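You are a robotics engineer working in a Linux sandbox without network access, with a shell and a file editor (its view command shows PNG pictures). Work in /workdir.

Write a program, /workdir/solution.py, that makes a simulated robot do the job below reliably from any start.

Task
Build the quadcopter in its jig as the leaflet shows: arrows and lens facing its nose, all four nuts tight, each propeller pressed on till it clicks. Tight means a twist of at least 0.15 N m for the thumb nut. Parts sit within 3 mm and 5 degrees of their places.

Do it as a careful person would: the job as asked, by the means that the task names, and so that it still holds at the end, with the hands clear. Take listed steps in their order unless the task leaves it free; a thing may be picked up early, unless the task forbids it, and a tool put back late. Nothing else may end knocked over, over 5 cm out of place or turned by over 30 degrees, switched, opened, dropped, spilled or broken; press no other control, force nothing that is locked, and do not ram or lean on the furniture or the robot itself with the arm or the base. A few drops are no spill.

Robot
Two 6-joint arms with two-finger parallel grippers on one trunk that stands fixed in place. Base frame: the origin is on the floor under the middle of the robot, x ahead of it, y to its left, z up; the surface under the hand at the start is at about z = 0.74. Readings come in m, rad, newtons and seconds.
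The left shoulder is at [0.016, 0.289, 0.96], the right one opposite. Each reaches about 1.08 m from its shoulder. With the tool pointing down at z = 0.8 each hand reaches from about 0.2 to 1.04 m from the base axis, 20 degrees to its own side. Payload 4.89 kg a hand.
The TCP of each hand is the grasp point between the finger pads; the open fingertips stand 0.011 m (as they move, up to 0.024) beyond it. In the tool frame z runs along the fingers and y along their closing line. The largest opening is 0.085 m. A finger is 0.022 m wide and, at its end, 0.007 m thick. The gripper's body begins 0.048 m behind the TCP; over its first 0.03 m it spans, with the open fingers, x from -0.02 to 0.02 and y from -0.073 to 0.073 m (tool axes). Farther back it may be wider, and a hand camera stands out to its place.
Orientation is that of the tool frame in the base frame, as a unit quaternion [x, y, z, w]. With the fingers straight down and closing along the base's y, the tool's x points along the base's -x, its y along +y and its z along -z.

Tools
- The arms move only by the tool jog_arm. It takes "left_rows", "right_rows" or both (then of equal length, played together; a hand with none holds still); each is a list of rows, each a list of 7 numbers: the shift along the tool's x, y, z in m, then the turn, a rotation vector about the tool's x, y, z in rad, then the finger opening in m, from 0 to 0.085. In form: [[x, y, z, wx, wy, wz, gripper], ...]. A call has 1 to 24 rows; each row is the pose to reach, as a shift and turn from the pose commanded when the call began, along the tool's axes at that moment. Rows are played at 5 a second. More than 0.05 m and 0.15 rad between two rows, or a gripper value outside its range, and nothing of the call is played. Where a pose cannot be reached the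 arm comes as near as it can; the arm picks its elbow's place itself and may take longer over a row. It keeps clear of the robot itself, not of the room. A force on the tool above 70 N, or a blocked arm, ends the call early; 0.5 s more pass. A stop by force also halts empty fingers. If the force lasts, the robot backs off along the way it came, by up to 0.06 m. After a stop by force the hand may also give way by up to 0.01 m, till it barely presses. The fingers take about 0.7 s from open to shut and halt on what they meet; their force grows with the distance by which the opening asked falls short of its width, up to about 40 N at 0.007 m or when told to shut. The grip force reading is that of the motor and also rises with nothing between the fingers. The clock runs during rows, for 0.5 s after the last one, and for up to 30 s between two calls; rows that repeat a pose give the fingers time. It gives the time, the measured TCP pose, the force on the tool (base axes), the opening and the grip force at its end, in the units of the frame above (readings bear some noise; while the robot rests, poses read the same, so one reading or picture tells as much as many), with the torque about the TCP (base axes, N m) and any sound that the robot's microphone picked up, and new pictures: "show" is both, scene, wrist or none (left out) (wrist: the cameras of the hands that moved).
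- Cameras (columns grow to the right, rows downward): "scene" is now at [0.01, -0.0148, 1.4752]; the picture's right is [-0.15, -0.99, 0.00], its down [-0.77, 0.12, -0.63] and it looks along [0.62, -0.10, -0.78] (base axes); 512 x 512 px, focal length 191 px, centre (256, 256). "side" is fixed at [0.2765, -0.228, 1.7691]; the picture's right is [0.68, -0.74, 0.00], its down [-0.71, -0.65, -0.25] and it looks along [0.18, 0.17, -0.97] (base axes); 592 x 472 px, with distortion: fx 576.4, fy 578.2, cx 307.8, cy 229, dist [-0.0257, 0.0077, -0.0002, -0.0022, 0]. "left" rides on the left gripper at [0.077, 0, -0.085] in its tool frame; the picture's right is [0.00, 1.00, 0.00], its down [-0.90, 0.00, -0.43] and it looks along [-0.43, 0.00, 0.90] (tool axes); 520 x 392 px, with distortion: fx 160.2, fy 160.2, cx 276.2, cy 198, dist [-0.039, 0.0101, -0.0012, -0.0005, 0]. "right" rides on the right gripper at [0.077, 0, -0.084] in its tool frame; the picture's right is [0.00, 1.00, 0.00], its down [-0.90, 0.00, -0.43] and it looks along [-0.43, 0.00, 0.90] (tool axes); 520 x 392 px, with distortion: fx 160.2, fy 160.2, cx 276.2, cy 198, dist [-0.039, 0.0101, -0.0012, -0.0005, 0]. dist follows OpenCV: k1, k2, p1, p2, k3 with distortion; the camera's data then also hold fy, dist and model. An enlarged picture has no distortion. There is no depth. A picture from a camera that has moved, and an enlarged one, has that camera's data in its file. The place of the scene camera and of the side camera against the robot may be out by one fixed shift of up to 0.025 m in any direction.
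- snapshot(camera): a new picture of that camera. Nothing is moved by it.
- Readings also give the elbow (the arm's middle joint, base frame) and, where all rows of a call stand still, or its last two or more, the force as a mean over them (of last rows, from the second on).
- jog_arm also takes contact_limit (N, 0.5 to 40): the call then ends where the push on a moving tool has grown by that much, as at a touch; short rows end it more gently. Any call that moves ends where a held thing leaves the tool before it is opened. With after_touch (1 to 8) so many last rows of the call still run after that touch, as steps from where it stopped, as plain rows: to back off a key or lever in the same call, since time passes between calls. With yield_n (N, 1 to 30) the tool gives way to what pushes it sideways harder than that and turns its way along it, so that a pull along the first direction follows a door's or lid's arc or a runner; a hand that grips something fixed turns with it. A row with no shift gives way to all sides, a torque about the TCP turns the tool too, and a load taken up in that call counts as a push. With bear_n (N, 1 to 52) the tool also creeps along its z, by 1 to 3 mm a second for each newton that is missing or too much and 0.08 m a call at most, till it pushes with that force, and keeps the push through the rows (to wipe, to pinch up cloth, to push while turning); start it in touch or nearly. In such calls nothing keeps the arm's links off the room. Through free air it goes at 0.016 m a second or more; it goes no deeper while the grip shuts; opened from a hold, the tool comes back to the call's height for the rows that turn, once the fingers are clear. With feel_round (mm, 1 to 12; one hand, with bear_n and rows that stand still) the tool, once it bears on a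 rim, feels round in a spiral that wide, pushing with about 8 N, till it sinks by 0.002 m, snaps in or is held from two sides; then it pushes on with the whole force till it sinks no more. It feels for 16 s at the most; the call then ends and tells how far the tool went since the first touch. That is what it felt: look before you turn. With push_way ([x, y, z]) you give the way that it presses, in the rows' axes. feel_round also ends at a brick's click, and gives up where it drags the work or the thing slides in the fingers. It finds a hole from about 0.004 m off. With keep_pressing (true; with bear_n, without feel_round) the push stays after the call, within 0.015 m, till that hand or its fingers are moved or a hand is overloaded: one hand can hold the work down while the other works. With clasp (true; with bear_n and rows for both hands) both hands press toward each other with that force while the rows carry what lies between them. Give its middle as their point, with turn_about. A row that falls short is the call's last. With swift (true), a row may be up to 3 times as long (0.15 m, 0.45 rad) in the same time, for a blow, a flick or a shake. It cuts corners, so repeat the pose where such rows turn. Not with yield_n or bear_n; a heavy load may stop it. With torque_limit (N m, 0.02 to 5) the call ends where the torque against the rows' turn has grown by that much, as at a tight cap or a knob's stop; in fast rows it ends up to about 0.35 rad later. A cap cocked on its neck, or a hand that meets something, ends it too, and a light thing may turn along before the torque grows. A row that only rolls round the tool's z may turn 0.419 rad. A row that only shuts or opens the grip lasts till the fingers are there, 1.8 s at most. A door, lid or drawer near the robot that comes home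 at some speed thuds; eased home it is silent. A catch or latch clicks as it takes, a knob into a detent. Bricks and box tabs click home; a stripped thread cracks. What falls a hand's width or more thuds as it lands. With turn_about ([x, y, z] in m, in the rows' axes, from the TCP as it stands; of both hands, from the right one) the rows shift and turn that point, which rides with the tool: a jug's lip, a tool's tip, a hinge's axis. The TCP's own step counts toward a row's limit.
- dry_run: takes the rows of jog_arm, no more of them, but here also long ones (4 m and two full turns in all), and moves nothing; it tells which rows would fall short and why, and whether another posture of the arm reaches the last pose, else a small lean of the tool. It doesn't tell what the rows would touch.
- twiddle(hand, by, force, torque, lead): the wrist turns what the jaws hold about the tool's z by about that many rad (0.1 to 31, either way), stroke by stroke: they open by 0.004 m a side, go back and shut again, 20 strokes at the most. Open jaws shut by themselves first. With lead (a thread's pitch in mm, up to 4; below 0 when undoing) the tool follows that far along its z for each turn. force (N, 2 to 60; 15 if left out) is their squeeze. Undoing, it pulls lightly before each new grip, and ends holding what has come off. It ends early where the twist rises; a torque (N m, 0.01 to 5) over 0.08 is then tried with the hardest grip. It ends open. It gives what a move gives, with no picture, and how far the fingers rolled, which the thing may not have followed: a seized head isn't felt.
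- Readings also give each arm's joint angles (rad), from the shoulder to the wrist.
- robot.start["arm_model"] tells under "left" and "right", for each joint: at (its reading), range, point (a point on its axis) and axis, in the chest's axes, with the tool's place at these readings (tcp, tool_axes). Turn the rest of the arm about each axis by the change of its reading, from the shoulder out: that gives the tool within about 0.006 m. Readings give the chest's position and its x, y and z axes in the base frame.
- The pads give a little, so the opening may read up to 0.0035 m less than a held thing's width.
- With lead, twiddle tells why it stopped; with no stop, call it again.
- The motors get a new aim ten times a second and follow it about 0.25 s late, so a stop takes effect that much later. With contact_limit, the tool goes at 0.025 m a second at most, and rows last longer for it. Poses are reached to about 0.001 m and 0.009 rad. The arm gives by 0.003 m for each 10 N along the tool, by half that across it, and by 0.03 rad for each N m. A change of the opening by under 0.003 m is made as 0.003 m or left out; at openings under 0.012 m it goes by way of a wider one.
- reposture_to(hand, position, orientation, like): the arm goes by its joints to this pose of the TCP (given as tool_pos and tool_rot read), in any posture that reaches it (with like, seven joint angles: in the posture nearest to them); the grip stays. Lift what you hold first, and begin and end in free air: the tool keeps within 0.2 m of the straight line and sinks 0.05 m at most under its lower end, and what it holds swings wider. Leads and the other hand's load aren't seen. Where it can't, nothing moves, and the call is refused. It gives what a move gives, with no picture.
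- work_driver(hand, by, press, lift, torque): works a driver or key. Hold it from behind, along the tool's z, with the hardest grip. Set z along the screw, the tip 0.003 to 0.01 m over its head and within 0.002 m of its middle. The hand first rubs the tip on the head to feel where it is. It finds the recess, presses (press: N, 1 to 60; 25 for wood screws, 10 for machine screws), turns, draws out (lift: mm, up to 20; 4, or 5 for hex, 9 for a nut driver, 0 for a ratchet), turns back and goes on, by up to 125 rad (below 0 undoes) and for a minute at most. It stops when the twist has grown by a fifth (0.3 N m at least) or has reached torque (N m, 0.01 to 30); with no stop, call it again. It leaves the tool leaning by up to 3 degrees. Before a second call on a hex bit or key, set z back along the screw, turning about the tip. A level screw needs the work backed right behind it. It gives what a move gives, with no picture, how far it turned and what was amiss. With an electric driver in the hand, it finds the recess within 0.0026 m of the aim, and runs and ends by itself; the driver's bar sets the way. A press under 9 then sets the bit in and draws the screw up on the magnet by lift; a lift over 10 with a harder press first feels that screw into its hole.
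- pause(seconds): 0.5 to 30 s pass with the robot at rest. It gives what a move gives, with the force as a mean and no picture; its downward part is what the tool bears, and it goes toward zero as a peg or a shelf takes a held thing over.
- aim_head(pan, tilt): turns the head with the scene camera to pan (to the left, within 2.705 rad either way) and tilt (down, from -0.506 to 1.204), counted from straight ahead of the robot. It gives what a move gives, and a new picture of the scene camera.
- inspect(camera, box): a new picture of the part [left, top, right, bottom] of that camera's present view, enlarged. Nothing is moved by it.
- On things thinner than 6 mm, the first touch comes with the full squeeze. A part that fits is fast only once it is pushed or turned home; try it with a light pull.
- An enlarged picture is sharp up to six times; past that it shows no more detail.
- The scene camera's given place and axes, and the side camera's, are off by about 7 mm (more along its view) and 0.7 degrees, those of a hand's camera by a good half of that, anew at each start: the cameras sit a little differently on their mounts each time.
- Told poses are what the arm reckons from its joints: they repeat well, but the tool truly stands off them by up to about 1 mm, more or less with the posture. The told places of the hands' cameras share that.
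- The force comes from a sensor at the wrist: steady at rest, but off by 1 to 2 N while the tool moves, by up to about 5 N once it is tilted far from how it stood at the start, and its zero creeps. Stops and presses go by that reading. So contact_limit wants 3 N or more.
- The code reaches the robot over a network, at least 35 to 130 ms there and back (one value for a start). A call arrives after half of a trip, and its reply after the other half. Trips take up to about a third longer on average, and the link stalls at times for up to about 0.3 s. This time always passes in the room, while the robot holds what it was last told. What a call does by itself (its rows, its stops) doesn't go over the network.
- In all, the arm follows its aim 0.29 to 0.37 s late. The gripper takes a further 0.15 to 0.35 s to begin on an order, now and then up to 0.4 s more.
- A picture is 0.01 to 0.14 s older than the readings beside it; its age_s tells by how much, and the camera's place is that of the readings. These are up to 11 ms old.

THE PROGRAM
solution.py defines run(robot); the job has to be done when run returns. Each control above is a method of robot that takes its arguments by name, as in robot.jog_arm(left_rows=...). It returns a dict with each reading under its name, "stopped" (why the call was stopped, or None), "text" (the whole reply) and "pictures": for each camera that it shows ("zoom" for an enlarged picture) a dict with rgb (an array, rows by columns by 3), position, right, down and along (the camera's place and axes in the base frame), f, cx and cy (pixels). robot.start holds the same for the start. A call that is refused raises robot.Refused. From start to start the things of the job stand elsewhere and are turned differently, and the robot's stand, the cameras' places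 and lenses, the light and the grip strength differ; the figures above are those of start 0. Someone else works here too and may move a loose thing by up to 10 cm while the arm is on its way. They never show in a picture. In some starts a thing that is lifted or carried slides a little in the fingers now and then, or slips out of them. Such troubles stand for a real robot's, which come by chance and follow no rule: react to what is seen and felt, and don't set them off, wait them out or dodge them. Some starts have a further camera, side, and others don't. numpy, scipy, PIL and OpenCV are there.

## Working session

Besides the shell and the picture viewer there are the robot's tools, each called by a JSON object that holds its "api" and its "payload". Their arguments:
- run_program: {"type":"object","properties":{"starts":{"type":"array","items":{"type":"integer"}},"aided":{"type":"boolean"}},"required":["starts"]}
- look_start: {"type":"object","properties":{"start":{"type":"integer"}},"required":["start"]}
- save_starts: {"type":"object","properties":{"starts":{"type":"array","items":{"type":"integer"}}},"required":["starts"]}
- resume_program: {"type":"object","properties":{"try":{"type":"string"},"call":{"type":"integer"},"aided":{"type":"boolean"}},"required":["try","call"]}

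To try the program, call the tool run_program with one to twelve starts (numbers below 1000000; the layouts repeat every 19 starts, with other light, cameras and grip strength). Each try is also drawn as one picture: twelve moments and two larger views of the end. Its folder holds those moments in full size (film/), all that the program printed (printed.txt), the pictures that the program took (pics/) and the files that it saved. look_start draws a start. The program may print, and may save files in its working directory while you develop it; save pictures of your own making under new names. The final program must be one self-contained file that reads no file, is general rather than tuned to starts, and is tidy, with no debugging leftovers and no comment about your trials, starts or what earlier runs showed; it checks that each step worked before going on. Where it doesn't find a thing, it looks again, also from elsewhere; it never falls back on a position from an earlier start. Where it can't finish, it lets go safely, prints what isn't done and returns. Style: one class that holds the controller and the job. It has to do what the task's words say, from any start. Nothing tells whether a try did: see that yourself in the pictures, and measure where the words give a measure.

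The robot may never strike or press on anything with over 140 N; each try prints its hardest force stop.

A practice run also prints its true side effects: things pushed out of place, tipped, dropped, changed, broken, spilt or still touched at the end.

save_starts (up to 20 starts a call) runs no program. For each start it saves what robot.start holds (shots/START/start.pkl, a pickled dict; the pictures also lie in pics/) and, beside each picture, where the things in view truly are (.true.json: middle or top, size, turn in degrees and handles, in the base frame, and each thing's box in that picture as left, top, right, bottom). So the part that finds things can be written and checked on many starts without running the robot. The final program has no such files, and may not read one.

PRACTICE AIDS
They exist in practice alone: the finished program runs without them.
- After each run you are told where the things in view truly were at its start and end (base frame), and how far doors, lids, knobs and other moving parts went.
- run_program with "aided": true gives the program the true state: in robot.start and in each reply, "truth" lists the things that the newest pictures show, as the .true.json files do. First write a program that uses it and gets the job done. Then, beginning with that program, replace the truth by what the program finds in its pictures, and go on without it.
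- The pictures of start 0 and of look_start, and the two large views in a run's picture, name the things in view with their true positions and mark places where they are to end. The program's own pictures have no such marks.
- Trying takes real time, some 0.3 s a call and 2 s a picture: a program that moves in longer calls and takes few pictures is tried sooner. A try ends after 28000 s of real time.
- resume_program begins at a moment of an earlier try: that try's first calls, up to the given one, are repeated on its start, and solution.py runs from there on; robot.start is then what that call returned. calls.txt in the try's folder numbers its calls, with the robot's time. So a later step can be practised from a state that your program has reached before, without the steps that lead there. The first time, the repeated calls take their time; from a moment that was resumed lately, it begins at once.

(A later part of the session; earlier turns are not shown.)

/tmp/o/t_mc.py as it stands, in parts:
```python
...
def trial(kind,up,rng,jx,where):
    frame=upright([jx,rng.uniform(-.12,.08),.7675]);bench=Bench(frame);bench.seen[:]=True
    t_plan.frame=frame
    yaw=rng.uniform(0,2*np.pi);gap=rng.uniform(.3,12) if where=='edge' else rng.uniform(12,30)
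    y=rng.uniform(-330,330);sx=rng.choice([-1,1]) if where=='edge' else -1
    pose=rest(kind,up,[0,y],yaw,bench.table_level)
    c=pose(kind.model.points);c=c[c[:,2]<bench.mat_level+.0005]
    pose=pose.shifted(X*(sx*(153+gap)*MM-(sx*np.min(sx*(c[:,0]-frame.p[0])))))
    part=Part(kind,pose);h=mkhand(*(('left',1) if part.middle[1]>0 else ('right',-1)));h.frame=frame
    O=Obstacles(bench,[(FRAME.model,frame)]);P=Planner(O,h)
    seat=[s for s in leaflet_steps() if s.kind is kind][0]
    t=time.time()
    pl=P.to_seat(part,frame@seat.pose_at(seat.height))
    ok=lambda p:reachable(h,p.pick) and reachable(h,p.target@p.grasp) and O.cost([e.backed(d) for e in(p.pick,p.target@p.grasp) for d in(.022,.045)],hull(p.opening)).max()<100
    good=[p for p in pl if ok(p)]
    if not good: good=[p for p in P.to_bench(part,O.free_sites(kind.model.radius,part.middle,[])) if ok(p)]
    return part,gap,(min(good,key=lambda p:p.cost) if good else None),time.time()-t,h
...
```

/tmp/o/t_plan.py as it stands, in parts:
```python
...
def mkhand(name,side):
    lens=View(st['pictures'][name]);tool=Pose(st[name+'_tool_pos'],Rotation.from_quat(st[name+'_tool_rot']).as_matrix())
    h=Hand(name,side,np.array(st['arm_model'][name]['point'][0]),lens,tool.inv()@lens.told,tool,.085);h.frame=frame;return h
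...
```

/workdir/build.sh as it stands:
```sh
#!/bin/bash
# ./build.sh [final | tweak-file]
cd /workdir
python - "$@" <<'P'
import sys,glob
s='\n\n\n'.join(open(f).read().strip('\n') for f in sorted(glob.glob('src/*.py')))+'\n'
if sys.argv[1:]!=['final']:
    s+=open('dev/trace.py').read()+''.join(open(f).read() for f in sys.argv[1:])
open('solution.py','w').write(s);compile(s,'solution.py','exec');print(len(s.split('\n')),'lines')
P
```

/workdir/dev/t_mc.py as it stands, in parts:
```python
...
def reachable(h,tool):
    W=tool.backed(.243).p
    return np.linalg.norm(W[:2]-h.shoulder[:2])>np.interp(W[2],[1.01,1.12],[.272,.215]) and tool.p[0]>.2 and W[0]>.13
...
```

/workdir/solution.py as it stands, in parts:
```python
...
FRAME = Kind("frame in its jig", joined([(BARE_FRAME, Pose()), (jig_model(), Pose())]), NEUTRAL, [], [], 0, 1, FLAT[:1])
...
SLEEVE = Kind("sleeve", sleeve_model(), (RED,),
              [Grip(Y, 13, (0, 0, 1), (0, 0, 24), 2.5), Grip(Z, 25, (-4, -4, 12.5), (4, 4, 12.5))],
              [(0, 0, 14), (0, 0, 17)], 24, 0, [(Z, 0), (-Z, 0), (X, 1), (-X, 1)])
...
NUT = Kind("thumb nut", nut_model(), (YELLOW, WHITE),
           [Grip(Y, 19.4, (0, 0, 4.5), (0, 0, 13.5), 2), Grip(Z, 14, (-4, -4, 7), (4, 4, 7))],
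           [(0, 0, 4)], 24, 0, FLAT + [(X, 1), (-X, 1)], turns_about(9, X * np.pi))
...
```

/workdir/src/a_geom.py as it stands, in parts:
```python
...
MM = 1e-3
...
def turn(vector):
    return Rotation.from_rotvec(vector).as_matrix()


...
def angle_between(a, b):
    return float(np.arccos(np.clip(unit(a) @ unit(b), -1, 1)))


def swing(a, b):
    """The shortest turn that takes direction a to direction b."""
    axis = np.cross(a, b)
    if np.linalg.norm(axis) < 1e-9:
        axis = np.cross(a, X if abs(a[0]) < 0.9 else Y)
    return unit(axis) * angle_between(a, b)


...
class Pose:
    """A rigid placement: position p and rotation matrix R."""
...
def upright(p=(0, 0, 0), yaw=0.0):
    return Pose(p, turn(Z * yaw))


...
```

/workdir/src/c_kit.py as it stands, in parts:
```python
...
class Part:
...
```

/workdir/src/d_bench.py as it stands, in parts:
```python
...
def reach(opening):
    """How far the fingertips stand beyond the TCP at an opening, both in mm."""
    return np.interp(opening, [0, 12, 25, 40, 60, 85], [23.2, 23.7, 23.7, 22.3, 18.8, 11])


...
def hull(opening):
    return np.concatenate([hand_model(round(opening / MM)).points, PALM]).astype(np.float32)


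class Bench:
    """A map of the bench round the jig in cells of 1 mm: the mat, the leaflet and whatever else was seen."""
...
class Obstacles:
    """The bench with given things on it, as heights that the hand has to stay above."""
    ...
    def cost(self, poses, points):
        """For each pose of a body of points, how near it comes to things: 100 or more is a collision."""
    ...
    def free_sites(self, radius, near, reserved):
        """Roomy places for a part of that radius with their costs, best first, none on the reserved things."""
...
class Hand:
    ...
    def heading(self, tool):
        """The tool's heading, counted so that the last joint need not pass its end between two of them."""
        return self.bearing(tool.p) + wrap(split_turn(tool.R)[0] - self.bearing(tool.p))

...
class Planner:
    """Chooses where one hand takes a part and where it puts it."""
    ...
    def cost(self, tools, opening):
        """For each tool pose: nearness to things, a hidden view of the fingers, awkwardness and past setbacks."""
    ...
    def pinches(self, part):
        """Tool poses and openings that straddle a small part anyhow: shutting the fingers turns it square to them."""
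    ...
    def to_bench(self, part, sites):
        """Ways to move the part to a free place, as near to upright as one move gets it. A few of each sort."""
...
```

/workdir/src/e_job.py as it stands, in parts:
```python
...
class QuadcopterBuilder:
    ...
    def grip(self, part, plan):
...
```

```bash
cd /workdir && sed -i 's/(153+gap)/(155+gap)/' dev/t_mc.py && cd dev && cat lib.py | head -12 | cut -c1-200 && timeout 500 python t_mc.py 24 0 1 2 3 4 5 6 8 10
```

```text
import sys,time,glob;sys.path.insert(0,'/workdir/dev')
import pickle,numpy as np,cv2
from util import save,montage
for _f in sorted(glob.glob('/workdir/src/*.py')): exec(compile(open(_f).read(),_f,'exec'))
np.set_printoptions(linewidth=200,precision=2,suppress=True)
import ds
PAL=np.array([(90,140,170),(200,170,120),(128,128,128),(255,0,0),(255,128,0),(255,255,0),(128,255,0),(0,120,40),(0,0,255),(255,255,255),(0,0,0),(190,190,190),(255,0,255)],np.uint8)
def dsload(s):
    D=ds.load(s,globals());D['cast']={}
    for h in('left','right'):
        e=[e for e in D['log'] if e['tag']=='jig' and e['hand']==h][0]
        D['cast'][h]=np.median(chroma(e['pic']['rgb']).reshape(-1,2),0)-MAT_CHROMA
thumb nut [0. 0. 1.] edge ok 24/24 direct 16 t 1.4 fails(gap,x,pinches) []
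thumb nut [-0. -0. -1.] edge ok 24/24 direct 0 t 1.4 fails(gap,x,pinches) []
thumb nut [1. 0. 0.] edge ok 24/24 direct 0 t 1.8 fails(gap,x,pinches) []
thumb nut [0.75 0.   0.66] edge ok 13/24 direct 0 t 1.3 fails(gap,x,pinches) [(5, 0.35, 12), (7, 0.35, 12), (9, 0.35, 12), (7, 0.35, 12), (3, 0.69, 12), (0, 0.69, 12), (4, 0.69, 12), (3, 0.35, 12), (5, 0.35, 12), (5, 0.69, 12), (7, 0.69, 12)]
sleeve [0. 0. 1.] edge ok 24/24 direct 24 t 0.6 fails(gap,x,pinches) []
sleeve [1. 0. 0.] edge ok 23/24 direct 0 t 1.4 fails(gap,x,pinches) [(4, 0.69, 12)]
camera [0. 0. 1.] edge ok 24/24 direct 8 t 1.1 fails(gap,x,pinches) []
camera [1. 0. 0.] edge ok 24/24 direct 0 t 2.0 fails(gap,x,pinches) []
camera [-0.75  0.    0.66] edge ok 24/24 direct 6 t 1.3 fails(gap,x,pinches) []
```

```bash
cd /workdir/dev && cat > t_164.py <<'E'
from t_mc import *
import t_plan
def show(kind,p,tilt,yaw_up,side,jig=(.41,-.12)):
    frame=upright([*jig,.7675]);bench=Bench(frame);bench.seen[:]=True;t_plan.frame=frame
    up=np.array([np.sin(tilt)*np.cos(yaw_up),np.sin(tilt)*np.sin(yaw_up),np.cos(tilt)])
    pose=frame@Pose(np.array(p)*MM,turn(swing(Z,up)))
    part=Part(kind,pose);h=mkhand(*side);h.frame=frame
    O=Obstacles(bench,[(FRAME.model,frame),(PEGS,frame)]);P=Planner(O,h)
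    plans=sorted(P.to_bench(part,O.free_sites(kind.model.radius,part.middle,[])))
    print(kind.name,p,'low',pose(kind.model.corners)[:,2].min()*1e3)
    for q in plans[:6]:
        ok=reachable(h,q.pick) and reachable(h,q.target@q.grasp)
        print('  cost %.1f w%d open %d tilt %.0f head %.2f'%(q.cost,q.grip.width,q.opening*1e3,np.degrees(angle_between(q.pick.R[:,2],-Z)),h.heading(q.pick)),'tip',q.grasp(Z*reach(q.grip.width)*MM)*1e3,'near',O.cost([q.pick],hull(q.opening)),'up',q.target.R[2],ok)
    print('  pinches',[(round(h.heading(t),2),round(np.degrees(angle_between(t.R[:,2],-Z))),reachable(h,t),O.cost([t],hull(o))[0]) for t,o in P.pinches(part)][:6])
for p in ((-160.7,-192,-22.5),(-161.5,-192,-22.5),(-160,-192,-22.5)):
    show(NUT,p,np.radians(47),np.radians(180+14),('right',-1))
show(SLEEVE,(104.3,322.3,-7.0),np.pi/2,-np.pi/2,('left',1))
show(SLEEVE,(162,302.7,-21),np.pi/2,0,('left',1))
E
python t_164.py
```

```text
thumb nut (-160.7, -192, -22.5) low 740.2999443837145
  cost 39.3 w19 open 28 tilt 27 head 0.11 tip [-5.11  0.03 14.65] near [1.9] up [ 1.   -0.01 -0.  ] True
  cost 41.0 w19 open 24 tilt 25 head 0.24 tip [-4.87 -1.21 14.73] near [1.9] up [0.97 0.24 0.  ] True
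  cost 42.0 w19 open 28 tilt 5 head 0.24 tip [-6.86 -1.71 12.36] near [1.9] up [0. 0. 1.] False
  cost 42.0 w19 open 24 tilt 27 head 0.38 tip [-4.36 -2.35 15.76] near [1.9] up [ 0.88  0.47 -0.  ] True
  cost 42.8 w19 open 24 tilt 25 head -2.90 tip [-4.87 -1.21 14.73] near [1.9] up [0.97 0.24 0.  ] True
  cost 43.7 w19 open 24 tilt 27 head -2.77 tip [-4.36 -2.35 15.76] near [1.9] up [ 0.88  0.47 -0.  ] True
  pinches [(np.float64(0.0), 23, np.True_, np.float64(1.9)), (np.float64(-0.0), 23, np.True_, np.float64(0.4)), (np.float64(0.0), 23, np.True_, np.float64(1.9)), (np.float64(-0.0), 23, np.True_, np.float64(0.4)), (np.float64(-0.0), 23, np.True_, np.float64(0.4)), (np.float64(0.26), 23, np.True_, np.float64(1.9))]
thumb nut (-161.5, -192, -22.5) low 740.2999443837145
  cost 38.6 w19 open 28 tilt 27 head 0.11 tip [-4.96  0.03 15.76] near [0.4] up [ 1.   -0.01 -0.  ] True
  cost 39.0 w19 open 28 tilt 25 head 0.24 tip [-4.87 -1.21 14.73] near [1.9] up [0.97 0.24 0.  ] True
  cost 40.0 w19 open 28 tilt 27 head 0.38 tip [-4.36 -2.35 15.76] near [1.9] up [ 0.88  0.47 -0.  ] True
  cost 40.9 w19 open 28 tilt 25 head -2.90 tip [-4.87 -1.21 14.73] near [1.9] up [0.97 0.24 0.  ] True
  cost 41.7 w19 open 28 tilt 27 head -2.77 tip [-4.36 -2.35 15.76] near [1.9] up [ 0.88  0.47 -0.  ] True
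  cost 42.2 w19 open 28 tilt 5 head 0.24 tip [-6.86 -1.71 12.36] near [1.9] up [0. 0. 1.] False
  pinches [(np.float64(0.0), 23, np.True_, np.float64(1.9)), (np.float64(0.0), 23, np.True_, np.float64(0.4)), (np.float64(0.0), 23, np.True_, np.float64(1.9)), (np.float64(0.0), 23, np.True_, np.float64(0.4)), (np.float64(0.0), 23, np.True_, np.float64(0.4)), (np.float64(0.26), 23, np.True_, np.float64(1.9))]
thumb nut (-160, -192, -22.5) low 740.2999443837145
  cost 39.3 w19 open 28 tilt 27 head 0.11 tip [-5.11  0.03 14.65] near [1.9] up [ 1.   -0.01 -0.  ] True
  cost 41.7 w19 open 28 tilt 5 head 0.24 tip [-6.86 -1.71 12.36] near [1.9] up [0. 0. 1.] False
  cost 42.7 w19 open 28 tilt 56 head 0.32 tip [-0.9  -0.48 19.39] near [1.9] up [ 0.88  0.47 -0.  ] True
  cost 44.5 w19 open 28 tilt 5 head -2.90 tip [-6.86 -1.71 12.36] near [1.9] up [0. 0. 1.] False
  cost 45.4 w19 open 28 tilt 20 head 0.24 tip [-5.33 -1.33 14.27] near [6.9] up [0.97 0.24 0.  ] True
  cost 47.3 w19 open 28 tilt 20 head -2.90 tip [-5.33 -1.33 14.27] near [6.9] up [0.97 0.24 0.  ] True
  pinches [(np.float64(0.0), 23, np.True_, np.float64(1.9)), (np.float64(-0.0), 23, np.True_, np.float64(1.9)), (np.float64(0.0), 23, np.True_, np.float64(0.4)), (np.float64(0.0), 23, np.True_, np.float64(0.4)), (np.float64(0.26), 23, np.True_, np.float64(1.9)), (np.float64(0.0), 23, np.True_, np.float64(0.4))]
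sleeve (104.3, 322.3, -7.0) low 753.9720763541342
  cost 35.8 w25 open 34 tilt 5 head 0.00 tip [ 0.35 -3.98 12.5 ] near [0.4] up [-0.25  0.97  0.  ] True
  cost 35.9 w25 open 34 tilt 5 head 0.00 tip [-0.35 -3.98 12.5 ] near [0.4] up [ 0.25  0.97 -0.  ] True
  cost 36.0 w25 open 34 tilt 0 head 0.00 tip [ 0.  -4.5 12.5] near [0.4] up [-0.  1.  0.] True
  cost 36.6 w25 open 34 tilt 0 head -3.14 tip [ 0.  -4.5 12.5] near [0.4] up [-0.  1.  0.] True
  cost 36.9 w25 open 34 tilt 0 head -3.14 tip [-2.  -4.  12.5] near [0.4] up [-0.25  0.97  0.  ] True
  cost 36.9 w25 open 34 tilt 0 head -3.14 tip [ 2.  -4.  12.5] near [0.4] up [ 0.25  0.97 -0.  ] True
  pinches [(np.float64(0.26), 0, np.True_, np.float64(0.0)), (np.float64(-0.26), 0, np.True_, np.float64(0.4)), (np.float64(0.0), 0, np.True_, np.float64(0.4)), (np.float64(-0.52), 0, np.True_, np.float64(0.4)), (np.float64(-0.79), 0, np.True_, np.float64(0.4)), (np.float64(0.52), 0, np.True_, np.float64(0.4))]
sleeve (162, 302.7, -21) low 739.9720763541342
  cost 36.7 w13 open 22 tilt 0 head 0.00 tip [ 3.  -0.  12.5] near [0.4] up [-1.  0.  0.] True
  cost 45.9 w13 open 22 tilt 0 head -3.14 tip [ 3.  -0.   5.5] near [6.9] up [-1.  0.  0.] True
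  pinches [(np.float64(0.0), 0, np.True_, np.float64(0.4)), (np.float64(-0.26), 0, np.True_, np.float64(1.9)), (np.float64(0.26), 0, np.True_, np.float64(1.9)), (np.float64(-0.26), 0, np.True_, np.float64(0.4)), (np.float64(-0.0), 0, np.True_, np.float64(0.4)), (np.float64(0.0), 0, np.True_, np.float64(0.4))]
```

```bash
cd /workdir && ./build.sh && python -c "import ast;ast.parse(open('solution.py').read())"
```

```text
2237 lines
```

{"api": "run_program", "payload": {"starts": [202,221,207,194,195,198,200,203,204,206,192,197]}}

```text
start 202: the program ran to its end; ended at 2151 s after 961 calls; force stops 0; side effects: none; picture: runs/019_start202/film.png
truly, at the start (base frame, m): motor arm middle [0.302, 0.131, 0.778], turned -90.0 degrees; spacer sleeve middle [0.578, 0.183, 0.746], turned -91.0 degrees; motor arm middle [0.354, 0.131, 0.778], turned -90.0 degrees; spacer sleeve middle [0.549, -0.023, 0.766], turned 36.0 degrees; motor arm middle [0.406, 0.131, 0.778], turned -90.0 degrees; spacer sleeve middle [0.577, -0.056, 0.752], turned 25.0 degrees; motor arm middle [0.458, 0.131, 0.778], turned -90.0 degrees; spacer sleeve middle [0.501, 0.042, 0.766], turned -48.0 degrees; speed controller middle [0.441, -0.247, 0.761], turned -96.0 degrees; flight controller middle [0.577, -0.3, 0.756], turned -66.0 degrees; flight camera middle [0.529, -0.185, 0.767], turned -1.0 degrees; top plate middle [0.505, -0.4, 0.767], turned -90.0 degrees; thumb nut middle [0.283, 0.03, 0.761], turned 134.0 degrees; push-on propeller middle [0.292, -0.376, 0.77], turned -90.0 degrees; thumb nut middle [0.246, -0.311, 0.749], turned -127.0 degrees; push-on propeller middle [0.332, -0.376, 0.77], turned -90.0 degrees
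truly, at the end (base frame, m): motor arm middle [0.349, -0.058, 0.784], turned 135.0 degrees; spacer sleeve middle [0.384, -0.092, 0.786], turned 2.0 degrees; motor arm middle [0.348, -0.181, 0.784], turned -135.0 degrees; spacer sleeve middle [0.438, -0.093, 0.786], turned 35.0 degrees; motor arm middle [0.472, -0.182, 0.784], turned -44.0 degrees; spacer sleeve middle [0.437, -0.148, 0.786], turned -21.0 degrees; motor arm middle [0.472, -0.058, 0.784], turned 46.0 degrees; spacer sleeve middle [0.382, -0.146, 0.786], turned -46.0 degrees; speed controller middle [0.41, -0.12, 0.774], turned -91.0 degrees; flight controller middle [0.41, -0.12, 0.784], turned -91.0 degrees; flight camera middle [0.47, -0.121, 0.78], turned -91.0 degrees; top plate middle [0.41, -0.12, 0.804], turned -90.0 degrees; thumb nut middle [0.438, -0.093, 0.808], turned 74.0 degrees; push-on propeller middle [0.319, -0.028, 0.802], turned 135.0 degrees; thumb nut middle [0.384, -0.093, 0.808], turned -48.0 degrees; push-on propeller middle [0.318, -0.211, 0.802], turned 44.0 degrees
Setback: the fingers met something beside the part
The quadcopter is built.

start 221: the program ran to its end; ended at 2082 s after 900 calls; force stops 0; side effects: none; picture: runs/019_start221/film.png
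truly, at the start (base frame, m): motor arm middle [0.302, 0.131, 0.778], turned -90.0 degrees; spacer sleeve middle [0.578, 0.183, 0.746], turned -91.0 degrees; motor arm middle [0.354, 0.131, 0.778], turned -90.0 degrees; spacer sleeve middle [0.549, -0.023, 0.766], turned 36.0 degrees; motor arm middle [0.406, 0.131, 0.778], turned -90.0 degrees; spacer sleeve middle [0.577, -0.056, 0.752], turned 25.0 degrees; motor arm middle [0.458, 0.131, 0.778], turned -90.0 degrees; spacer sleeve middle [0.501, 0.042, 0.766], turned -48.0 degrees; speed controller middle [0.441, -0.247, 0.761], turned -96.0 degrees; flight controller middle [0.577, -0.301, 0.756], turned -66.0 degrees; flight camera middle [0.529, -0.185, 0.767], turned -1.0 degrees; top plate middle [0.505, -0.4, 0.767], turned -90.0 degrees; thumb nut middle [0.283, 0.03, 0.761], turned 134.0 degrees; push-on propeller middle [0.292, -0.376, 0.77], turned -90.0 degrees; thumb nut middle [0.245, -0.311, 0.749], turned -127.0 degrees; push-on propeller middle [0.332, -0.376, 0.77], turned -90.0 degrees
truly, at the end (base frame, m): motor arm middle [0.349, -0.058, 0.784], turned 135.0 degrees; spacer sleeve middle [0.384, -0.093, 0.786], turned 2.0 degrees; motor arm middle [0.349, -0.182, 0.784], turned -134.0 degrees; spacer sleeve middle [0.438, -0.094, 0.786], turned 37.0 degrees; motor arm middle [0.472, -0.183, 0.784], turned -45.0 degrees; spacer sleeve middle [0.437, -0.147, 0.786], turned -23.0 degrees; motor arm middle [0.473, -0.058, 0.784], turned 45.0 degrees; spacer sleeve middle [0.382, -0.147, 0.786], turned -46.0 degrees; speed controller middle [0.411, -0.12, 0.774], turned -91.0 degrees; flight controller middle [0.41, -0.12, 0.784], turned -90.0 degrees; flight camera middle [0.47, -0.121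, 0.78], turned -91.0 degrees; top plate middle [0.41, -0.12, 0.804], turned -90.0 degrees; thumb nut middle [0.438, -0.093, 0.808], turned 71.0 degrees; push-on propeller middle [0.319, -0.028, 0.802], turned 135.0 degrees; thumb nut middle [0.383, -0.147, 0.808], turned -21.0 degrees; push-on propeller middle [0.319, -0.212, 0.802], turned 46.0 degrees
The quadcopter is built.

start 207: the program ran to its end; ended at 2005 s after 877 calls; force stops 0; side effects: none; picture: runs/019_start207/film.png
truly, at the start (base frame, m): motor arm middle [0.352, 0.331, 0.778], turned -90.0 degrees; spacer sleeve middle [0.609, 0.412, 0.766], turned -108.0 degrees; motor arm middle [0.404, 0.331, 0.778], turned -90.0 degrees; spacer sleeve middle [0.632, 0.142, 0.746], turned -89.0 degrees; motor arm middle [0.456, 0.331, 0.778], turned -90.0 degrees; spacer sleeve middle [0.597, 0.217, 0.766], turned -12.0 degrees; motor arm middle [0.508, 0.331, 0.778], turned -90.0 degrees; spacer sleeve middle [0.671, 0.324, 0.752], turned 13.0 degrees; speed controller middle [0.489, -0.046, 0.761], turned -153.0 degrees; flight controller middle [0.613, 0.074, 0.756], turned 87.0 degrees; flight camera middle [0.67, -0.048, 0.753], turned -56.0 degrees; top plate middle [0.555, -0.2, 0.767], turned -90.0 degrees; thumb nut middle [0.288, 0.17, 0.747], turned -118.0 degrees; push-on propeller middle [0.342, -0.176, 0.77], turned -90.0 degrees; thumb nut middle [0.294, -0.082, 0.747], turned -138.0 degrees; push-on propeller middle [0.382, -0.176, 0.77], turned -90.0 degrees
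truly, at the end (base frame, m): motor arm middle [0.399, 0.142, 0.784], turned 136.0 degrees; spacer sleeve middle [0.434, 0.107, 0.786], turned -141.0 degrees; motor arm middle [0.398, 0.019, 0.784], turned -136.0 degrees; spacer sleeve middle [0.487, 0.107, 0.786], turned -166.0 degrees; motor arm middle [0.522, 0.018, 0.784], turned -45.0 degrees; spacer sleeve middle [0.488, 0.053, 0.786], turned -13.0 degrees; motor arm middle [0.522, 0.142, 0.784], turned 45.0 degrees; spacer sleeve middle [0.433, 0.053, 0.786], turned 26.0 degrees; speed controller middle [0.46, 0.08, 0.774], turned -90.0 degrees; flight controller middle [0.46, 0.08, 0.784], turned -90.0 degrees; flight camera middle [0.521, 0.08, 0.78], turned -90.0 degrees; top plate middle [0.46, 0.081, 0.804], turned -90.0 degrees; thumb nut middle [0.434, 0.107, 0.808], turned -154.0 degrees; push-on propeller middle [0.368, 0.171, 0.802], turned -44.0 degrees; thumb nut middle [0.487, 0.053, 0.808], turned 179.0 degrees; push-on propeller middle [0.368, -0.011, 0.802], turned -136.0 degrees
The quadcopter is built.

start 194: the program ran to its end; ended at 1867 s after 824 calls; force stops 0; side effects: none; picture: runs/019_start194/film.png
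truly, at the start (base frame, m): motor arm middle [0.352, 0.131, 0.778], turned -90.0 degrees; spacer sleeve middle [0.602, 0.248, 0.752], turned -26.0 degrees; motor arm middle [0.404, 0.131, 0.778], turned -90.0 degrees; spacer sleeve middle [0.611, -0.021, 0.766], turned 175.0 degrees; motor arm middle [0.456, 0.131, 0.778], turned -90.0 degrees; spacer sleeve middle [0.573, 0.003, 0.766], turned -142.0 degrees; motor arm middle [0.508, 0.131, 0.778], turned -90.0 degrees; spacer sleeve middle [0.63, -0.258, 0.752], turned 17.0 degrees; speed controller middle [0.5, -0.255, 0.761], turned 97.0 degrees; flight controller middle [0.613, -0.185, 0.762], turned 130.0 degrees; flight camera middle [0.665, 0.155, 0.753], turned -23.0 degrees; top plate middle [0.555, -0.4, 0.767], turned -90.0 degrees; thumb nut middle [0.379, -0.165, 0.761], turned 36.0 degrees; push-on propeller middle [0.342, -0.376, 0.77], turned -90.0 degrees; thumb nut middle [0.357, 0.002, 0.761], turned 168.0 degrees; push-on propeller middle [0.382, -0.376, 0.77], turned -90.0 degrees
truly, at the end (base frame, m): motor arm middle [0.399, -0.058, 0.784], turned 136.0 degrees; spacer sleeve middle [0.434, -0.147, 0.786], turned -52.0 degrees; motor arm middle [0.399, -0.182, 0.784], turned -134.0 degrees; spacer sleeve middle [0.488, -0.147, 0.786], turned 174.0 degrees; motor arm middle [0.523, -0.181, 0.784], turned -45.0 degrees; spacer sleeve middle [0.487, -0.092, 0.786], turned 172.0 degrees; motor arm middle [0.522, -0.058, 0.784], turned 45.0 degrees; spacer sleeve middle [0.433, -0.092, 0.786], turned -8.0 degrees; speed controller middle [0.46, -0.12, 0.774], turned -90.0 degrees; flight controller middle [0.461, -0.12, 0.784], turned -90.0 degrees; flight camera middle [0.521, -0.12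, 0.78], turned -90.0 degrees; top plate middle [0.46, -0.119, 0.804], turned -90.0 degrees; thumb nut middle [0.488, -0.147, 0.808], turned 0.0 degrees; push-on propeller middle [0.368, -0.029, 0.802], turned -45.0 degrees; thumb nut middle [0.434, -0.147, 0.808], turned 131.0 degrees; push-on propeller middle [0.37, -0.213, 0.802], turned 45.0 degrees
Setback: the speed controller slipped out of the fingers
The quadcopter is built.

start 195: the program ran to its end; ended at 1745 s after 709 calls; force stops 0; side effects: none; picture: runs/019_start195/film.png
truly, at the start (base frame, m): motor arm middle [0.352, 0.181, 0.778], turned -90.0 degrees; spacer sleeve middle [0.493, 0.006, 0.766], turned -135.0 degrees; motor arm middle [0.404, 0.181, 0.778], turned -90.0 degrees; spacer sleeve middle [0.594, -0.074, 0.766], turned 3.0 degrees; motor arm middle [0.456, 0.181, 0.778], turned -90.0 degrees; spacer sleeve middle [0.624, 0.239, 0.752], turned -112.0 degrees; motor arm middle [0.508, 0.181, 0.778], turned -90.0 degrees; spacer sleeve middle [0.608, 0.024, 0.766], turned -60.0 degrees; speed controller middle [0.507, -0.198, 0.761], turned 155.0 degrees; flight controller middle [0.661, -0.317, 0.748], turned -106.0 degrees; flight camera middle [0.596, -0.178, 0.767], turned -79.0 degrees; top plate middle [0.555, -0.35, 0.767], turned -90.0 degrees; thumb nut middle [0.397, 0.06, 0.761], turned 158.0 degrees; push-on propeller middle [0.342, -0.326, 0.77], turned -90.0 degrees; thumb nut middle [0.366, -0.098, 0.761], turned 100.0 degrees; push-on propeller middle [0.382, -0.326, 0.77], turned -90.0 degrees
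truly, at the end (base frame, m): motor arm middle [0.398, -0.008, 0.784], turned 136.0 degrees; spacer sleeve middle [0.487, -0.043, 0.786], turned -74.0 degrees; motor arm middle [0.399, -0.131, 0.784], turned -135.0 degrees; spacer sleeve middle [0.487, -0.097, 0.786], turned -11.0 degrees; motor arm middle [0.522, -0.131, 0.784], turned -44.0 degrees; spacer sleeve middle [0.433, -0.042, 0.786], turned -111.0 degrees; motor arm middle [0.521, -0.008, 0.784], turned 46.0 degrees; spacer sleeve middle [0.434, -0.097, 0.786], turned -60.0 degrees; speed controller middle [0.46, -0.07, 0.774], turned -90.0 degrees; flight controller middle [0.46, -0.069, 0.784], turned -90.0 degrees; flight camera middle [0.52, -0.07, 0.78], turned -90.0 degrees; top plate middle [0.46, -0.069, 0.804], turned -90.0 degrees; thumb nut middle [0.433, -0.043, 0.808], turned 76.0 degrees; push-on propeller middle [0.368, 0.022, 0.802], turned -45.0 degrees; thumb nut middle [0.487, -0.097, 0.808], turned 34.0 degrees; push-on propeller middle [0.369, -0.161, 0.802], turned -136.0 degrees
The quadcopter is built.

start 198: the program ran to its end; ended at 1990 s after 832 calls; force stops 0; side effects: none; picture: runs/019_start198/film.png
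truly, at the start (base frame, m): motor arm middle [0.452, 0.231, 0.778], turned -90.0 degrees; spacer sleeve middle [0.731, 0.325, 0.752], turned 13.0 degrees; motor arm middle [0.504, 0.231, 0.778], turned -90.0 degrees; spacer sleeve middle [0.722, -0.088, 0.752], turned 41.0 degrees; motor arm middle [0.556, 0.231, 0.778], turned -90.0 degrees; spacer sleeve middle [0.645, -0.095, 0.766], turned 134.0 degrees; motor arm middle [0.608, 0.231, 0.778], turned -90.0 degrees; spacer sleeve middle [0.742, 0.239, 0.752], turned -67.0 degrees; speed controller middle [0.545, -0.119, 0.761], turned 125.0 degrees; flight controller middle [0.756, -0.294, 0.748], turned -41.0 degrees; flight camera middle [0.673, 0.116, 0.767], turned 111.0 degrees; top plate middle [0.655, -0.3, 0.767], turned -90.0 degrees; thumb nut middle [0.621, 0.057, 0.761], turned -174.0 degrees; push-on propeller middle [0.442, -0.276, 0.77], turned -90.0 degrees; thumb nut middle [0.368, 0.106, 0.747], turned -7.0 degrees; push-on propeller middle [0.482, -0.276, 0.77], turned -90.0 degrees
truly, at the end (base frame, m): motor arm middle [0.498, -0.081, 0.784], turned -135.0 degrees; spacer sleeve middle [0.587, -0.048, 0.786], turned -19.0 degrees; motor arm middle [0.622, -0.082, 0.784], turned -44.0 degrees; spacer sleeve middle [0.533, 0.007, 0.786], turned 10.0 degrees; motor arm middle [0.498, 0.042, 0.784], turned 136.0 degrees; spacer sleeve middle [0.533, -0.047, 0.786], turned 126.0 degrees; motor arm middle [0.622, 0.042, 0.784], turned 46.0 degrees; spacer sleeve middle [0.587, 0.006, 0.786], turned -66.0 degrees; speed controller middle [0.56, -0.02, 0.774], turned -91.0 degrees; flight controller middle [0.56, -0.02, 0.784], turned -91.0 degrees; flight camera middle [0.621, -0.02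, 0.78], turned -90.0 degrees; top plate middle [0.56, -0.02, 0.804], turned -90.0 degrees; thumb nut middle [0.588, 0.007, 0.808], turned 127.0 degrees; push-on propeller middle [0.468, 0.071, 0.802], turned -44.0 degrees; thumb nut middle [0.534, 0.007, 0.808], turned 26.0 degrees; push-on propeller middle [0.468, -0.111, 0.802], turned -135.0 degrees
Setback: the sleeve is no longer where it was
Setback: the front right arm has shifted in the fingers
The quadcopter is built.

start 200: the program ran to its end; ended at 1891 s after 794 calls; force stops 0; side effects: none; picture: runs/019_start200/film.png
truly, at the start (base frame, m): motor arm middle [0.402, 0.181, 0.778], turned -90.0 degrees; spacer sleeve middle [0.358, 0.075, 0.766], turned -146.0 degrees; motor arm middle [0.454, 0.181, 0.778], turned -90.0 degrees; spacer sleeve middle [0.592, 0.087, 0.766], turned 53.0 degrees; motor arm middle [0.506, 0.181, 0.778], turned -90.0 degrees; spacer sleeve middle [0.682, 0.009, 0.752], turned 136.0 degrees; motor arm middle [0.558, 0.181, 0.778], turned -90.0 degrees; spacer sleeve middle [0.599, -0.03, 0.766], turned -97.0 degrees; speed controller middle [0.573, -0.206, 0.761], turned 155.0 degrees; flight controller middle [0.644, -0.142, 0.762], turned 150.0 degrees; flight camera middle [0.624, 0.024, 0.767], turned 141.0 degrees; top plate middle [0.605, -0.35, 0.767], turned -90.0 degrees; thumb nut middle [0.493, 0.053, 0.761], turned 81.0 degrees; push-on propeller middle [0.392, -0.326, 0.77], turned -90.0 degrees; thumb nut middle [0.584, -0.144, 0.761], turned -113.0 degrees; push-on propeller middle [0.432, -0.326, 0.77], turned -90.0 degrees
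truly, at the end (base frame, m): motor arm middle [0.449, -0.007, 0.784], turned 135.0 degrees; spacer sleeve middle [0.483, -0.096, 0.786], turned -83.0 degrees; motor arm middle [0.448, -0.131, 0.784], turned -135.0 degrees; spacer sleeve middle [0.483, -0.043, 0.786], turned 52.0 degrees; motor arm middle [0.572, -0.008, 0.784], turned 46.0 degrees; spacer sleeve middle [0.537, -0.097, 0.786], turned 92.0 degrees; motor arm middle [0.572, -0.132, 0.784], turned -44.0 degrees; spacer sleeve middle [0.537, -0.043, 0.786], turned -67.0 degrees; speed controller middle [0.51, -0.07, 0.774], turned -91.0 degrees; flight controller middle [0.51, -0.07, 0.784], turned -90.0 degrees; flight camera middle [0.57, -0.071, 0.78], turned -90.0 degrees; top plate middle [0.511, -0.069, 0.804], turned -90.0 degrees; thumb nut middle [0.483, -0.097, 0.808], turned 42.0 degrees; push-on propeller middle [0.419, 0.023, 0.802], turned -45.0 degrees; thumb nut middle [0.537, -0.097, 0.808], turned 150.0 degrees; push-on propeller middle [0.418, -0.161, 0.802], turned -135.0 degrees
The quadcopter is built.

start 203: the program ran to its end; ended at 1690 s after 682 calls; force stops 0; side effects: none; picture: runs/019_start203/film.png
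truly, at the start (base frame, m): motor arm middle [0.402, 0.131, 0.778], turned -90.0 degrees; spacer sleeve middle [0.537, 0.048, 0.766], turned 159.0 degrees; motor arm middle [0.454, 0.131, 0.778], turned -90.0 degrees; spacer sleeve middle [0.684, 0.182, 0.752], turned 28.0 degrees; motor arm middle [0.506, 0.131, 0.778], turned -90.0 degrees; spacer sleeve middle [0.68, -0.023, 0.752], turned 6.0 degrees; motor arm middle [0.558, 0.131, 0.778], turned -90.0 degrees; spacer sleeve middle [0.679, -0.09, 0.752], turned 135.0 degrees; speed controller middle [0.476, -0.223, 0.761], turned 59.0 degrees; flight controller middle [0.67, -0.165, 0.76], turned -133.0 degrees; flight camera middle [0.591, 0.019, 0.767], turned 12.0 degrees; top plate middle [0.605, -0.4, 0.767], turned -90.0 degrees; thumb nut middle [0.589, -0.248, 0.761], turned 156.0 degrees; push-on propeller middle [0.392, -0.376, 0.77], turned -90.0 degrees; thumb nut middle [0.342, -0.265, 0.747], turned 144.0 degrees; push-on propeller middle [0.432, -0.376, 0.77], turned -90.0 degrees
truly, at the end (base frame, m): motor arm middle [0.448, -0.058, 0.784], turned 136.0 degrees; spacer sleeve middle [0.537, -0.093, 0.786], turned 161.0 degrees; motor arm middle [0.448, -0.181, 0.784], turned -135.0 degrees; spacer sleeve middle [0.484, -0.092, 0.786], turned 14.0 degrees; motor arm middle [0.572, -0.182, 0.784], turned -45.0 degrees; spacer sleeve middle [0.483, -0.146, 0.786], turned 7.0 degrees; motor arm middle [0.572, -0.058, 0.784], turned 45.0 degrees; spacer sleeve middle [0.537, -0.147, 0.786], turned 92.0 degrees; speed controller middle [0.511, -0.12, 0.774], turned -91.0 degrees; flight controller middle [0.51, -0.12, 0.784], turned -90.0 degrees; flight camera middle [0.57, -0.12, 0.78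], turned -91.0 degrees; top plate middle [0.51, -0.12, 0.804], turned -91.0 degrees; thumb nut middle [0.537, -0.147, 0.808], turned 74.0 degrees; push-on propeller middle [0.418, -0.029, 0.802], turned -45.0 degrees; thumb nut middle [0.484, -0.093, 0.808], turned 106.0 degrees; push-on propeller middle [0.418, -0.212, 0.802], turned 45.0 degrees
The quadcopter is built.

start 204: the program ran to its end; ended at 1764 s after 741 calls; force stops 0; side effects: none; picture: runs/019_start204/film.png
truly, at the start (base frame, m): motor arm middle [0.352, 0.281, 0.778], turned -90.0 degrees; spacer sleeve middle [0.582, 0.362, 0.766], turned -153.0 degrees; motor arm middle [0.404, 0.281, 0.778], turned -90.0 degrees; spacer sleeve middle [0.541, 0.152, 0.766], turned 111.0 degrees; motor arm middle [0.456, 0.281, 0.778], turned -90.0 degrees; spacer sleeve middle [0.628, 0.337, 0.746], turned -88.0 degrees; motor arm middle [0.508, 0.281, 0.778], turned -90.0 degrees; spacer sleeve middle [0.604, 0.261, 0.766], turned 94.0 degrees; speed controller middle [0.433, 0.126, 0.761], turned -136.0 degrees; flight controller middle [0.639, -0.22, 0.752], turned 68.0 degrees; flight camera middle [0.585, -0.024, 0.767], turned -15.0 degrees; top plate middle [0.555, -0.25, 0.767], turned -90.0 degrees; thumb nut middle [0.279, -0.089, 0.747], turned -30.0 degrees; push-on propeller middle [0.342, -0.226, 0.77], turned -90.0 degrees; thumb nut middle [0.498, -0.137, 0.761], turned 129.0 degrees; push-on propeller middle [0.382, -0.226, 0.77], turned -90.0 degrees
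truly, at the end (base frame, m): motor arm middle [0.399, 0.092, 0.784], turned 135.0 degrees; spacer sleeve middle [0.433, 0.058, 0.786], turned -168.0 degrees; motor arm middle [0.399, -0.031, 0.784], turned -135.0 degrees; spacer sleeve middle [0.487, 0.057, 0.786], turned -177.0 degrees; motor arm middle [0.522, -0.032, 0.784], turned -46.0 degrees; spacer sleeve middle [0.433, 0.004, 0.786], turned 61.0 degrees; motor arm middle [0.522, 0.092, 0.784], turned 45.0 degrees; spacer sleeve middle [0.487, 0.003, 0.786], turned 96.0 degrees; speed controller middle [0.46, 0.031, 0.774], turned -90.0 degrees; flight controller middle [0.461, 0.03, 0.784], turned -90.0 degrees; flight camera middle [0.521, 0.03, 0.78], turned -90.0 degrees; top plate middle [0.461, 0.031, 0.804], turned -90.0 degrees; thumb nut middle [0.487, 0.003, 0.808], turned -51.0 degrees; push-on propeller middle [0.369, 0.122, 0.802], turned -45.0 degrees; thumb nut middle [0.488, 0.057, 0.808], turned 99.0 degrees; push-on propeller middle [0.369, -0.061, 0.802], turned -136.0 degrees
Setback: the sleeve slipped out of the fingers
The quadcopter is built.

start 206: the program ran to its end; ended at 2000 s after 834 calls; force stops 0; side effects: none; picture: runs/019_start206/film.png
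truly, at the start (base frame, m): motor arm middle [0.302, 0.231, 0.778], turned -90.0 degrees; spacer sleeve middle [0.421, 0.352, 0.752], turned -169.0 degrees; motor arm middle [0.354, 0.231, 0.778], turned -90.0 degrees; spacer sleeve middle [0.542, 0.081, 0.766], turned 173.0 degrees; motor arm middle [0.406, 0.231, 0.778], turned -90.0 degrees; spacer sleeve middle [0.591, 0.166, 0.752], turned 106.0 degrees; motor arm middle [0.458, 0.231, 0.778], turned -90.0 degrees; spacer sleeve middle [0.493, 0.046, 0.766], turned 15.0 degrees; speed controller middle [0.346, -0.148, 0.761], turned -153.0 degrees; flight controller middle [0.566, -0.155, 0.757], turned 112.0 degrees; flight camera middle [0.521, -0.091, 0.767], turned -104.0 degrees; top plate middle [0.505, -0.3, 0.767], turned -90.0 degrees; thumb nut middle [0.313, 0.096, 0.761], turned 142.0 degrees; push-on propeller middle [0.292, -0.276, 0.77], turned -90.0 degrees; thumb nut middle [0.227, 0.027, 0.747], turned 112.0 degrees; push-on propeller middle [0.332, -0.276, 0.77], turned -90.0 degrees
truly, at the end (base frame, m): motor arm middle [0.348, 0.043, 0.784], turned 135.0 degrees; spacer sleeve middle [0.383, 0.008, 0.786], turned 84.0 degrees; motor arm middle [0.348, -0.081, 0.784], turned -135.0 degrees; spacer sleeve middle [0.437, -0.047, 0.786], turned 158.0 degrees; motor arm middle [0.472, -0.082, 0.784], turned -44.0 degrees; spacer sleeve middle [0.383, -0.046, 0.786], turned 142.0 degrees; motor arm middle [0.472, 0.042, 0.784], turned 46.0 degrees; spacer sleeve middle [0.437, 0.007, 0.786], turned 36.0 degrees; speed controller middle [0.41, -0.02, 0.774], turned -90.0 degrees; flight controller middle [0.41, -0.02, 0.784], turned -90.0 degrees; flight camera middle [0.47, -0.02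, 0.78], turned -90.0 degrees; top plate middle [0.411, -0.02, 0.804], turned -90.0 degrees; thumb nut middle [0.383, 0.007, 0.808], turned 86.0 degrees; push-on propeller middle [0.318, 0.073, 0.802], turned -45.0 degrees; thumb nut middle [0.383, -0.047, 0.808], turned 76.0 degrees; push-on propeller middle [0.318, -0.111, 0.802], turned -135.0 degrees
Setback: the camera is no longer where it was
The quadcopter is built.

start 192: the program ran to its end; ended at 1843 s after 809 calls; force stops 0; side effects: none; picture: runs/019_start192/film.png
truly, at the start (base frame, m): motor arm middle [0.402, 0.281, 0.778], turned -90.0 degrees; spacer sleeve middle [0.587, 0.404, 0.752], turned -112.0 degrees; motor arm middle [0.454, 0.281, 0.778], turned -90.0 degrees; spacer sleeve middle [0.685, 0.268, 0.752], turned -88.0 degrees; motor arm middle [0.506, 0.281, 0.778], turned -90.0 degrees; spacer sleeve middle [0.676, 0.031, 0.752], turned 56.0 degrees; motor arm middle [0.558, 0.281, 0.778], turned -90.0 degrees; spacer sleeve middle [0.66, 0.192, 0.766], turned -152.0 degrees; speed controller middle [0.567, -0.066, 0.761], turned -146.0 degrees; flight controller middle [0.676, -0.115, 0.756], turned 140.0 degrees; flight camera middle [0.624, 0.065, 0.767], turned 75.0 degrees; top plate middle [0.605, -0.25, 0.767], turned -90.0 degrees; thumb nut middle [0.357, 0.336, 0.761], turned 150.0 degrees; push-on propeller middle [0.392, -0.226, 0.77], turned -90.0 degrees; thumb nut middle [0.339, -0.09, 0.747], turned 75.0 degrees; push-on propeller middle [0.432, -0.226, 0.77], turned -90.0 degrees
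truly, at the end (base frame, m): motor arm middle [0.448, 0.092, 0.784], turned 136.0 degrees; spacer sleeve middle [0.484, 0.003, 0.786], turned -160.0 degrees; motor arm middle [0.449, -0.031, 0.784], turned -135.0 degrees; spacer sleeve middle [0.538, 0.003, 0.786], turned -110.0 degrees; motor arm middle [0.572, -0.031, 0.784], turned -45.0 degrees; spacer sleeve middle [0.538, 0.058, 0.786], turned 86.0 degrees; motor arm middle [0.572, 0.092, 0.784], turned 45.0 degrees; spacer sleeve middle [0.483, 0.058, 0.786], turned -140.0 degrees; speed controller middle [0.51, 0.03, 0.774], turned -90.0 degrees; flight controller middle [0.511, 0.031, 0.784], turned -90.0 degrees; flight camera middle [0.571, 0.031, 0.78], turned -90.0 degrees; top plate middle [0.51, 0.031, 0.804], turned -90.0 degrees; thumb nut middle [0.484, 0.058, 0.808], turned 96.0 degrees; push-on propeller middle [0.418, 0.121, 0.802], turned -45.0 degrees; thumb nut middle [0.537, 0.003, 0.808], turned 39.0 degrees; push-on propeller middle [0.419, -0.061, 0.802], turned -136.0 degrees
The quadcopter is built.

start 197: the program ran to its end; ended at 1817 s after 795 calls; force stops 0; side effects: none; picture: runs/019_start197/film.png
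truly, at the start (base frame, m): motor arm middle [0.352, 0.281, 0.778], turned -90.0 degrees; spacer sleeve middle [0.439, 0.361, 0.766], turned 6.0 degrees; motor arm middle [0.404, 0.281, 0.778], turned -90.0 degrees; spacer sleeve middle [0.605, 0.264, 0.766], turned 76.0 degrees; motor arm middle [0.456, 0.281, 0.778], turned -90.0 degrees; spacer sleeve middle [0.541, 0.144, 0.766], turned 149.0 degrees; motor arm middle [0.508, 0.281, 0.778], turned -90.0 degrees; spacer sleeve middle [0.602, 0.202, 0.766], turned -12.0 degrees; speed controller middle [0.403, -0.069, 0.761], turned 144.0 degrees; flight controller middle [0.644, -0.266, 0.748], turned -56.0 degrees; flight camera middle [0.64, -0.003, 0.752], turned -63.0 degrees; top plate middle [0.555, -0.25, 0.767], turned -90.0 degrees; thumb nut middle [0.381, 0.06, 0.761], turned 131.0 degrees; push-on propeller middle [0.342, -0.226, 0.77], turned -90.0 degrees; thumb nut middle [0.456, 0.196, 0.761], turned -74.0 degrees; push-on propeller middle [0.382, -0.226, 0.77], turned -90.0 degrees
truly, at the end (base frame, m): motor arm middle [0.399, 0.092, 0.784], turned 135.0 degrees; spacer sleeve middle [0.434, 0.058, 0.786], turned -8.0 degrees; motor arm middle [0.398, -0.031, 0.784], turned -136.0 degrees; spacer sleeve middle [0.433, 0.004, 0.786], turned 95.0 degrees; motor arm middle [0.522, -0.032, 0.784], turned -44.0 degrees; spacer sleeve middle [0.487, 0.058, 0.786], turned 174.0 degrees; motor arm middle [0.522, 0.091, 0.784], turned 44.0 degrees; spacer sleeve middle [0.487, 0.003, 0.786], turned -12.0 degrees; speed controller middle [0.46, 0.03, 0.774], turned -90.0 degrees; flight controller middle [0.46, 0.03, 0.784], turned -90.0 degrees; flight camera middle [0.52, 0.03, 0.78], turned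 -90.0 degrees; top plate middle [0.46, 0.031, 0.804], turned -90.0 degrees; thumb nut middle [0.487, 0.057, 0.808], turned 97.0 degrees; push-on propeller middle [0.369, 0.122, 0.802], turned -44.0 degrees; thumb nut middle [0.433, 0.057, 0.808], turned -113.0 degrees; push-on propeller middle [0.368, -0.06, 0.802], turned -135.0 degrees
Setback: the speed controller is no longer where it was
The quadcopter is built.
```

```bash
cd /workdir; grep -n '^ESC\|^FC\|^def board\|^def square_grips' -A4 src/c_kit.py | cut -c1-170 | tail -28; grep -B4 -A3 'speed controller slipped' runs/019_start194/log.txt | cut -c1-200; grep -B5 -A12 'met something' runs/019_start202/log.txt | grep -v identify| cut -c1-200; grep -h inhand runs/01[6-9]_start*/log.txt | head -3 | cut -c1-200
```

```text
47:def board_model(width, block, height, paint):
48-    k = block / 22
49-    solids = [Solid(oblong(width, width, corner=2.5), 7.1, 8.7, paint),
50-              Solid(oblong(block - 0.4, block - 0.4, corner=0.5), 8.7, height, paint, edges="t"),
51-              Solid(arrow(-8.95 * k, -0.1, 8.95 * k, 5.85 * k, 15.3 * k), height, height, "white")]
--
154:def square_grips(width, z0, z1):
155-    half = width / 2
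156-    return [Grip(Y, width, (-half, 0, z0), (half, 0, z1)), Grip(X, width, (0, -half, z0), (0, half, z1))]
157-
158-
159:def board(name, width, block, height, paint, colour):
160-    return Kind(name, board_model(width, block, height, paint), (colour,),
161-                square_grips(block, 9, height) + square_grips(width, 7.9, 7.9), [(0, 0, 9.5), (0, 0, 11)], 4, 1,
162-                FLAT, turns_about(0, *np.outer(around(4)[1:], Z)), 1.36)
163-
--
177:ESC = board("speed controller", 41, 22, 15, "green", GREEN)
178-CONTROLLER = board("flight controller", 38, 20, 17, "blue", BLUE)
179-CAMERA = Kind("camera", camera_model(), (YELLOW,),
180-              [Grip(Y, 24, (-8, 0, 1), (8, 0, 25)), Grip(X, 27, (4.5, -5, 12), (4.5, 5, 22)),
181-               Grip(Z, 26, (-8, -11, 13), (8, 11, 13))],
 354.9 c242    settle miss [-0.  -0.2 -0.4]
 358.4 c245    gripped d [-0.2 -0.   0. ] [-0.  -0.  -0.1] own c0.91 s0.59 F[-0.7  0.4 -0.6] w21.8 g31
 367.3 c249    inhand d [ 0.2 -0.3 -0.3] [-0.1 -0.1  0.1] own c0.87 s0.60 
 369.8 c251     # jog_arm {} stopped in row 1 (right hand): the held thing left the tool; the commanded pose is now the measured one tip z 59.9 F[-0.1  0.5  0.4] w11.3 g0
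 369.8 c251  !! SETBACK in play : the speed controller slipped out of the fingers
 369.8 c251  RECOVER; last located speed controller [40.6 -134.9 -13.3] tilt 0.0 yaw -172.7 c0.91 s0.59 l0.14
 378.4 c256  == speed controller
 379.8 c258    WORK r [ 0.3 -0.6] [-0.7 -0.3  0.2  0.2]
1235.2 c592    plan cost 48.4 MAT w19 open 24 tilt 27 head -0.22 tip [-5.   0.5 15.7] -> [84.7 -167.1 -4.1] tilt 90.1 yaw 174.4 tilt 19 head 1.46
1244.5 c595    reloc 3 thumb nut [-159.9 -192.2 -23.1] tilt 46.4 yaw 8.0 c0.89 s0.59 l0.20
1244.5 c596     # dry_run {} right hand would fall short: row 5 (row 5: the arm would meet the robot's body; short by 0.022 m and 0.0 rad; another posture of the arm reaches the last pose) tip z 26.8 
1244.5 c597    plan cost 48.4 MAT w19 open 24 tilt 27 head -0.23 tip [-5.   0.6 15.7] -> [84.7 -167.1 -4.1] tilt 90.1 yaw 174.0 tilt 20 head 1.46
1250.7 c599     # jog_arm {'contact_limit': 6} stopped in row 9 (right hand): touch tip z -8.8 F[-0.3 -0.9  0.5] w24.8 g0
1252.2 c600  !! SETBACK in approach : the fingers met something beside the part
1252.2 c600  RECOVER; last located thumb nut [-159.9 -192.2 -23.1] tilt 46.4 yaw 8.0 c0.89 s0.59 l0.20
1257.9 c604  == rear right nut
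1260.5 c606    WORK r [ 0.2 -0.5] [1.6 1.4 0.8 0.8]
1260.5 c606    chose left thumb nut [-172.5 224.0 -30.4] tilt 0.1 yaw -0.0 c0.92 s0.65 l0.08
1272.0 c610    reloc 1 thumb nut [-170.2 223.7 -26.9] tilt 0.1 yaw -0.2 c1.00 s0.81 l0.30
1272.0 c612    plan cost 2.5 fit w19 open 28 tilt 0 head 0.00 tip [0. 0. 4.] -> [-27.0 -27.0 34.0] tilt 0.0 yaw 0.0 tilt 0 head 0.00
1274.7 c614    reloc 2 thumb nut [-170.2 223.9 -26.9] tilt 0.1 yaw -0.2 c0.96 s0.71 l0.15
1274.7 c615    plan cost 2.5 fit w19 open 28 tilt 0 head 0.00 tip [0. 0. 4.] -> [-27.0 -27.0 34.0] tilt 0.0 yaw 0.0 tilt 0 head 0.00
1284.3 c621    settle miss [-0.3  0.1 -0.6]
1287.3 c624    gripped d [-0.3 -0.1 -0. ] [-0.   0.  -0.2] own c0.94 s0.79 F[ 0.1 -0.8  0.1] w19.6 g27
1292.2 c627    inhand d [ 0.2  0.1 -0. ] [ 0.   0.1 -0.1] own c0.92 s0.79 
1294.5 c629    settle miss [-0.5  0.1 -0.2]
 205.4 c141    inhand d [ 0.4 -1.   0.4] [ 0.2 -0.5  0. ] own c0.89 s0.47 
 242.4 c167    inhand d [ 0.1 -0.1  0.1] [-0.  -0.5  0.2] own c0.92 s0.44 
 279.5 c194    inhand d [0.6 0.4 0.4] [-0.  -0.2  0. ] own c0.94 s0.45 
```

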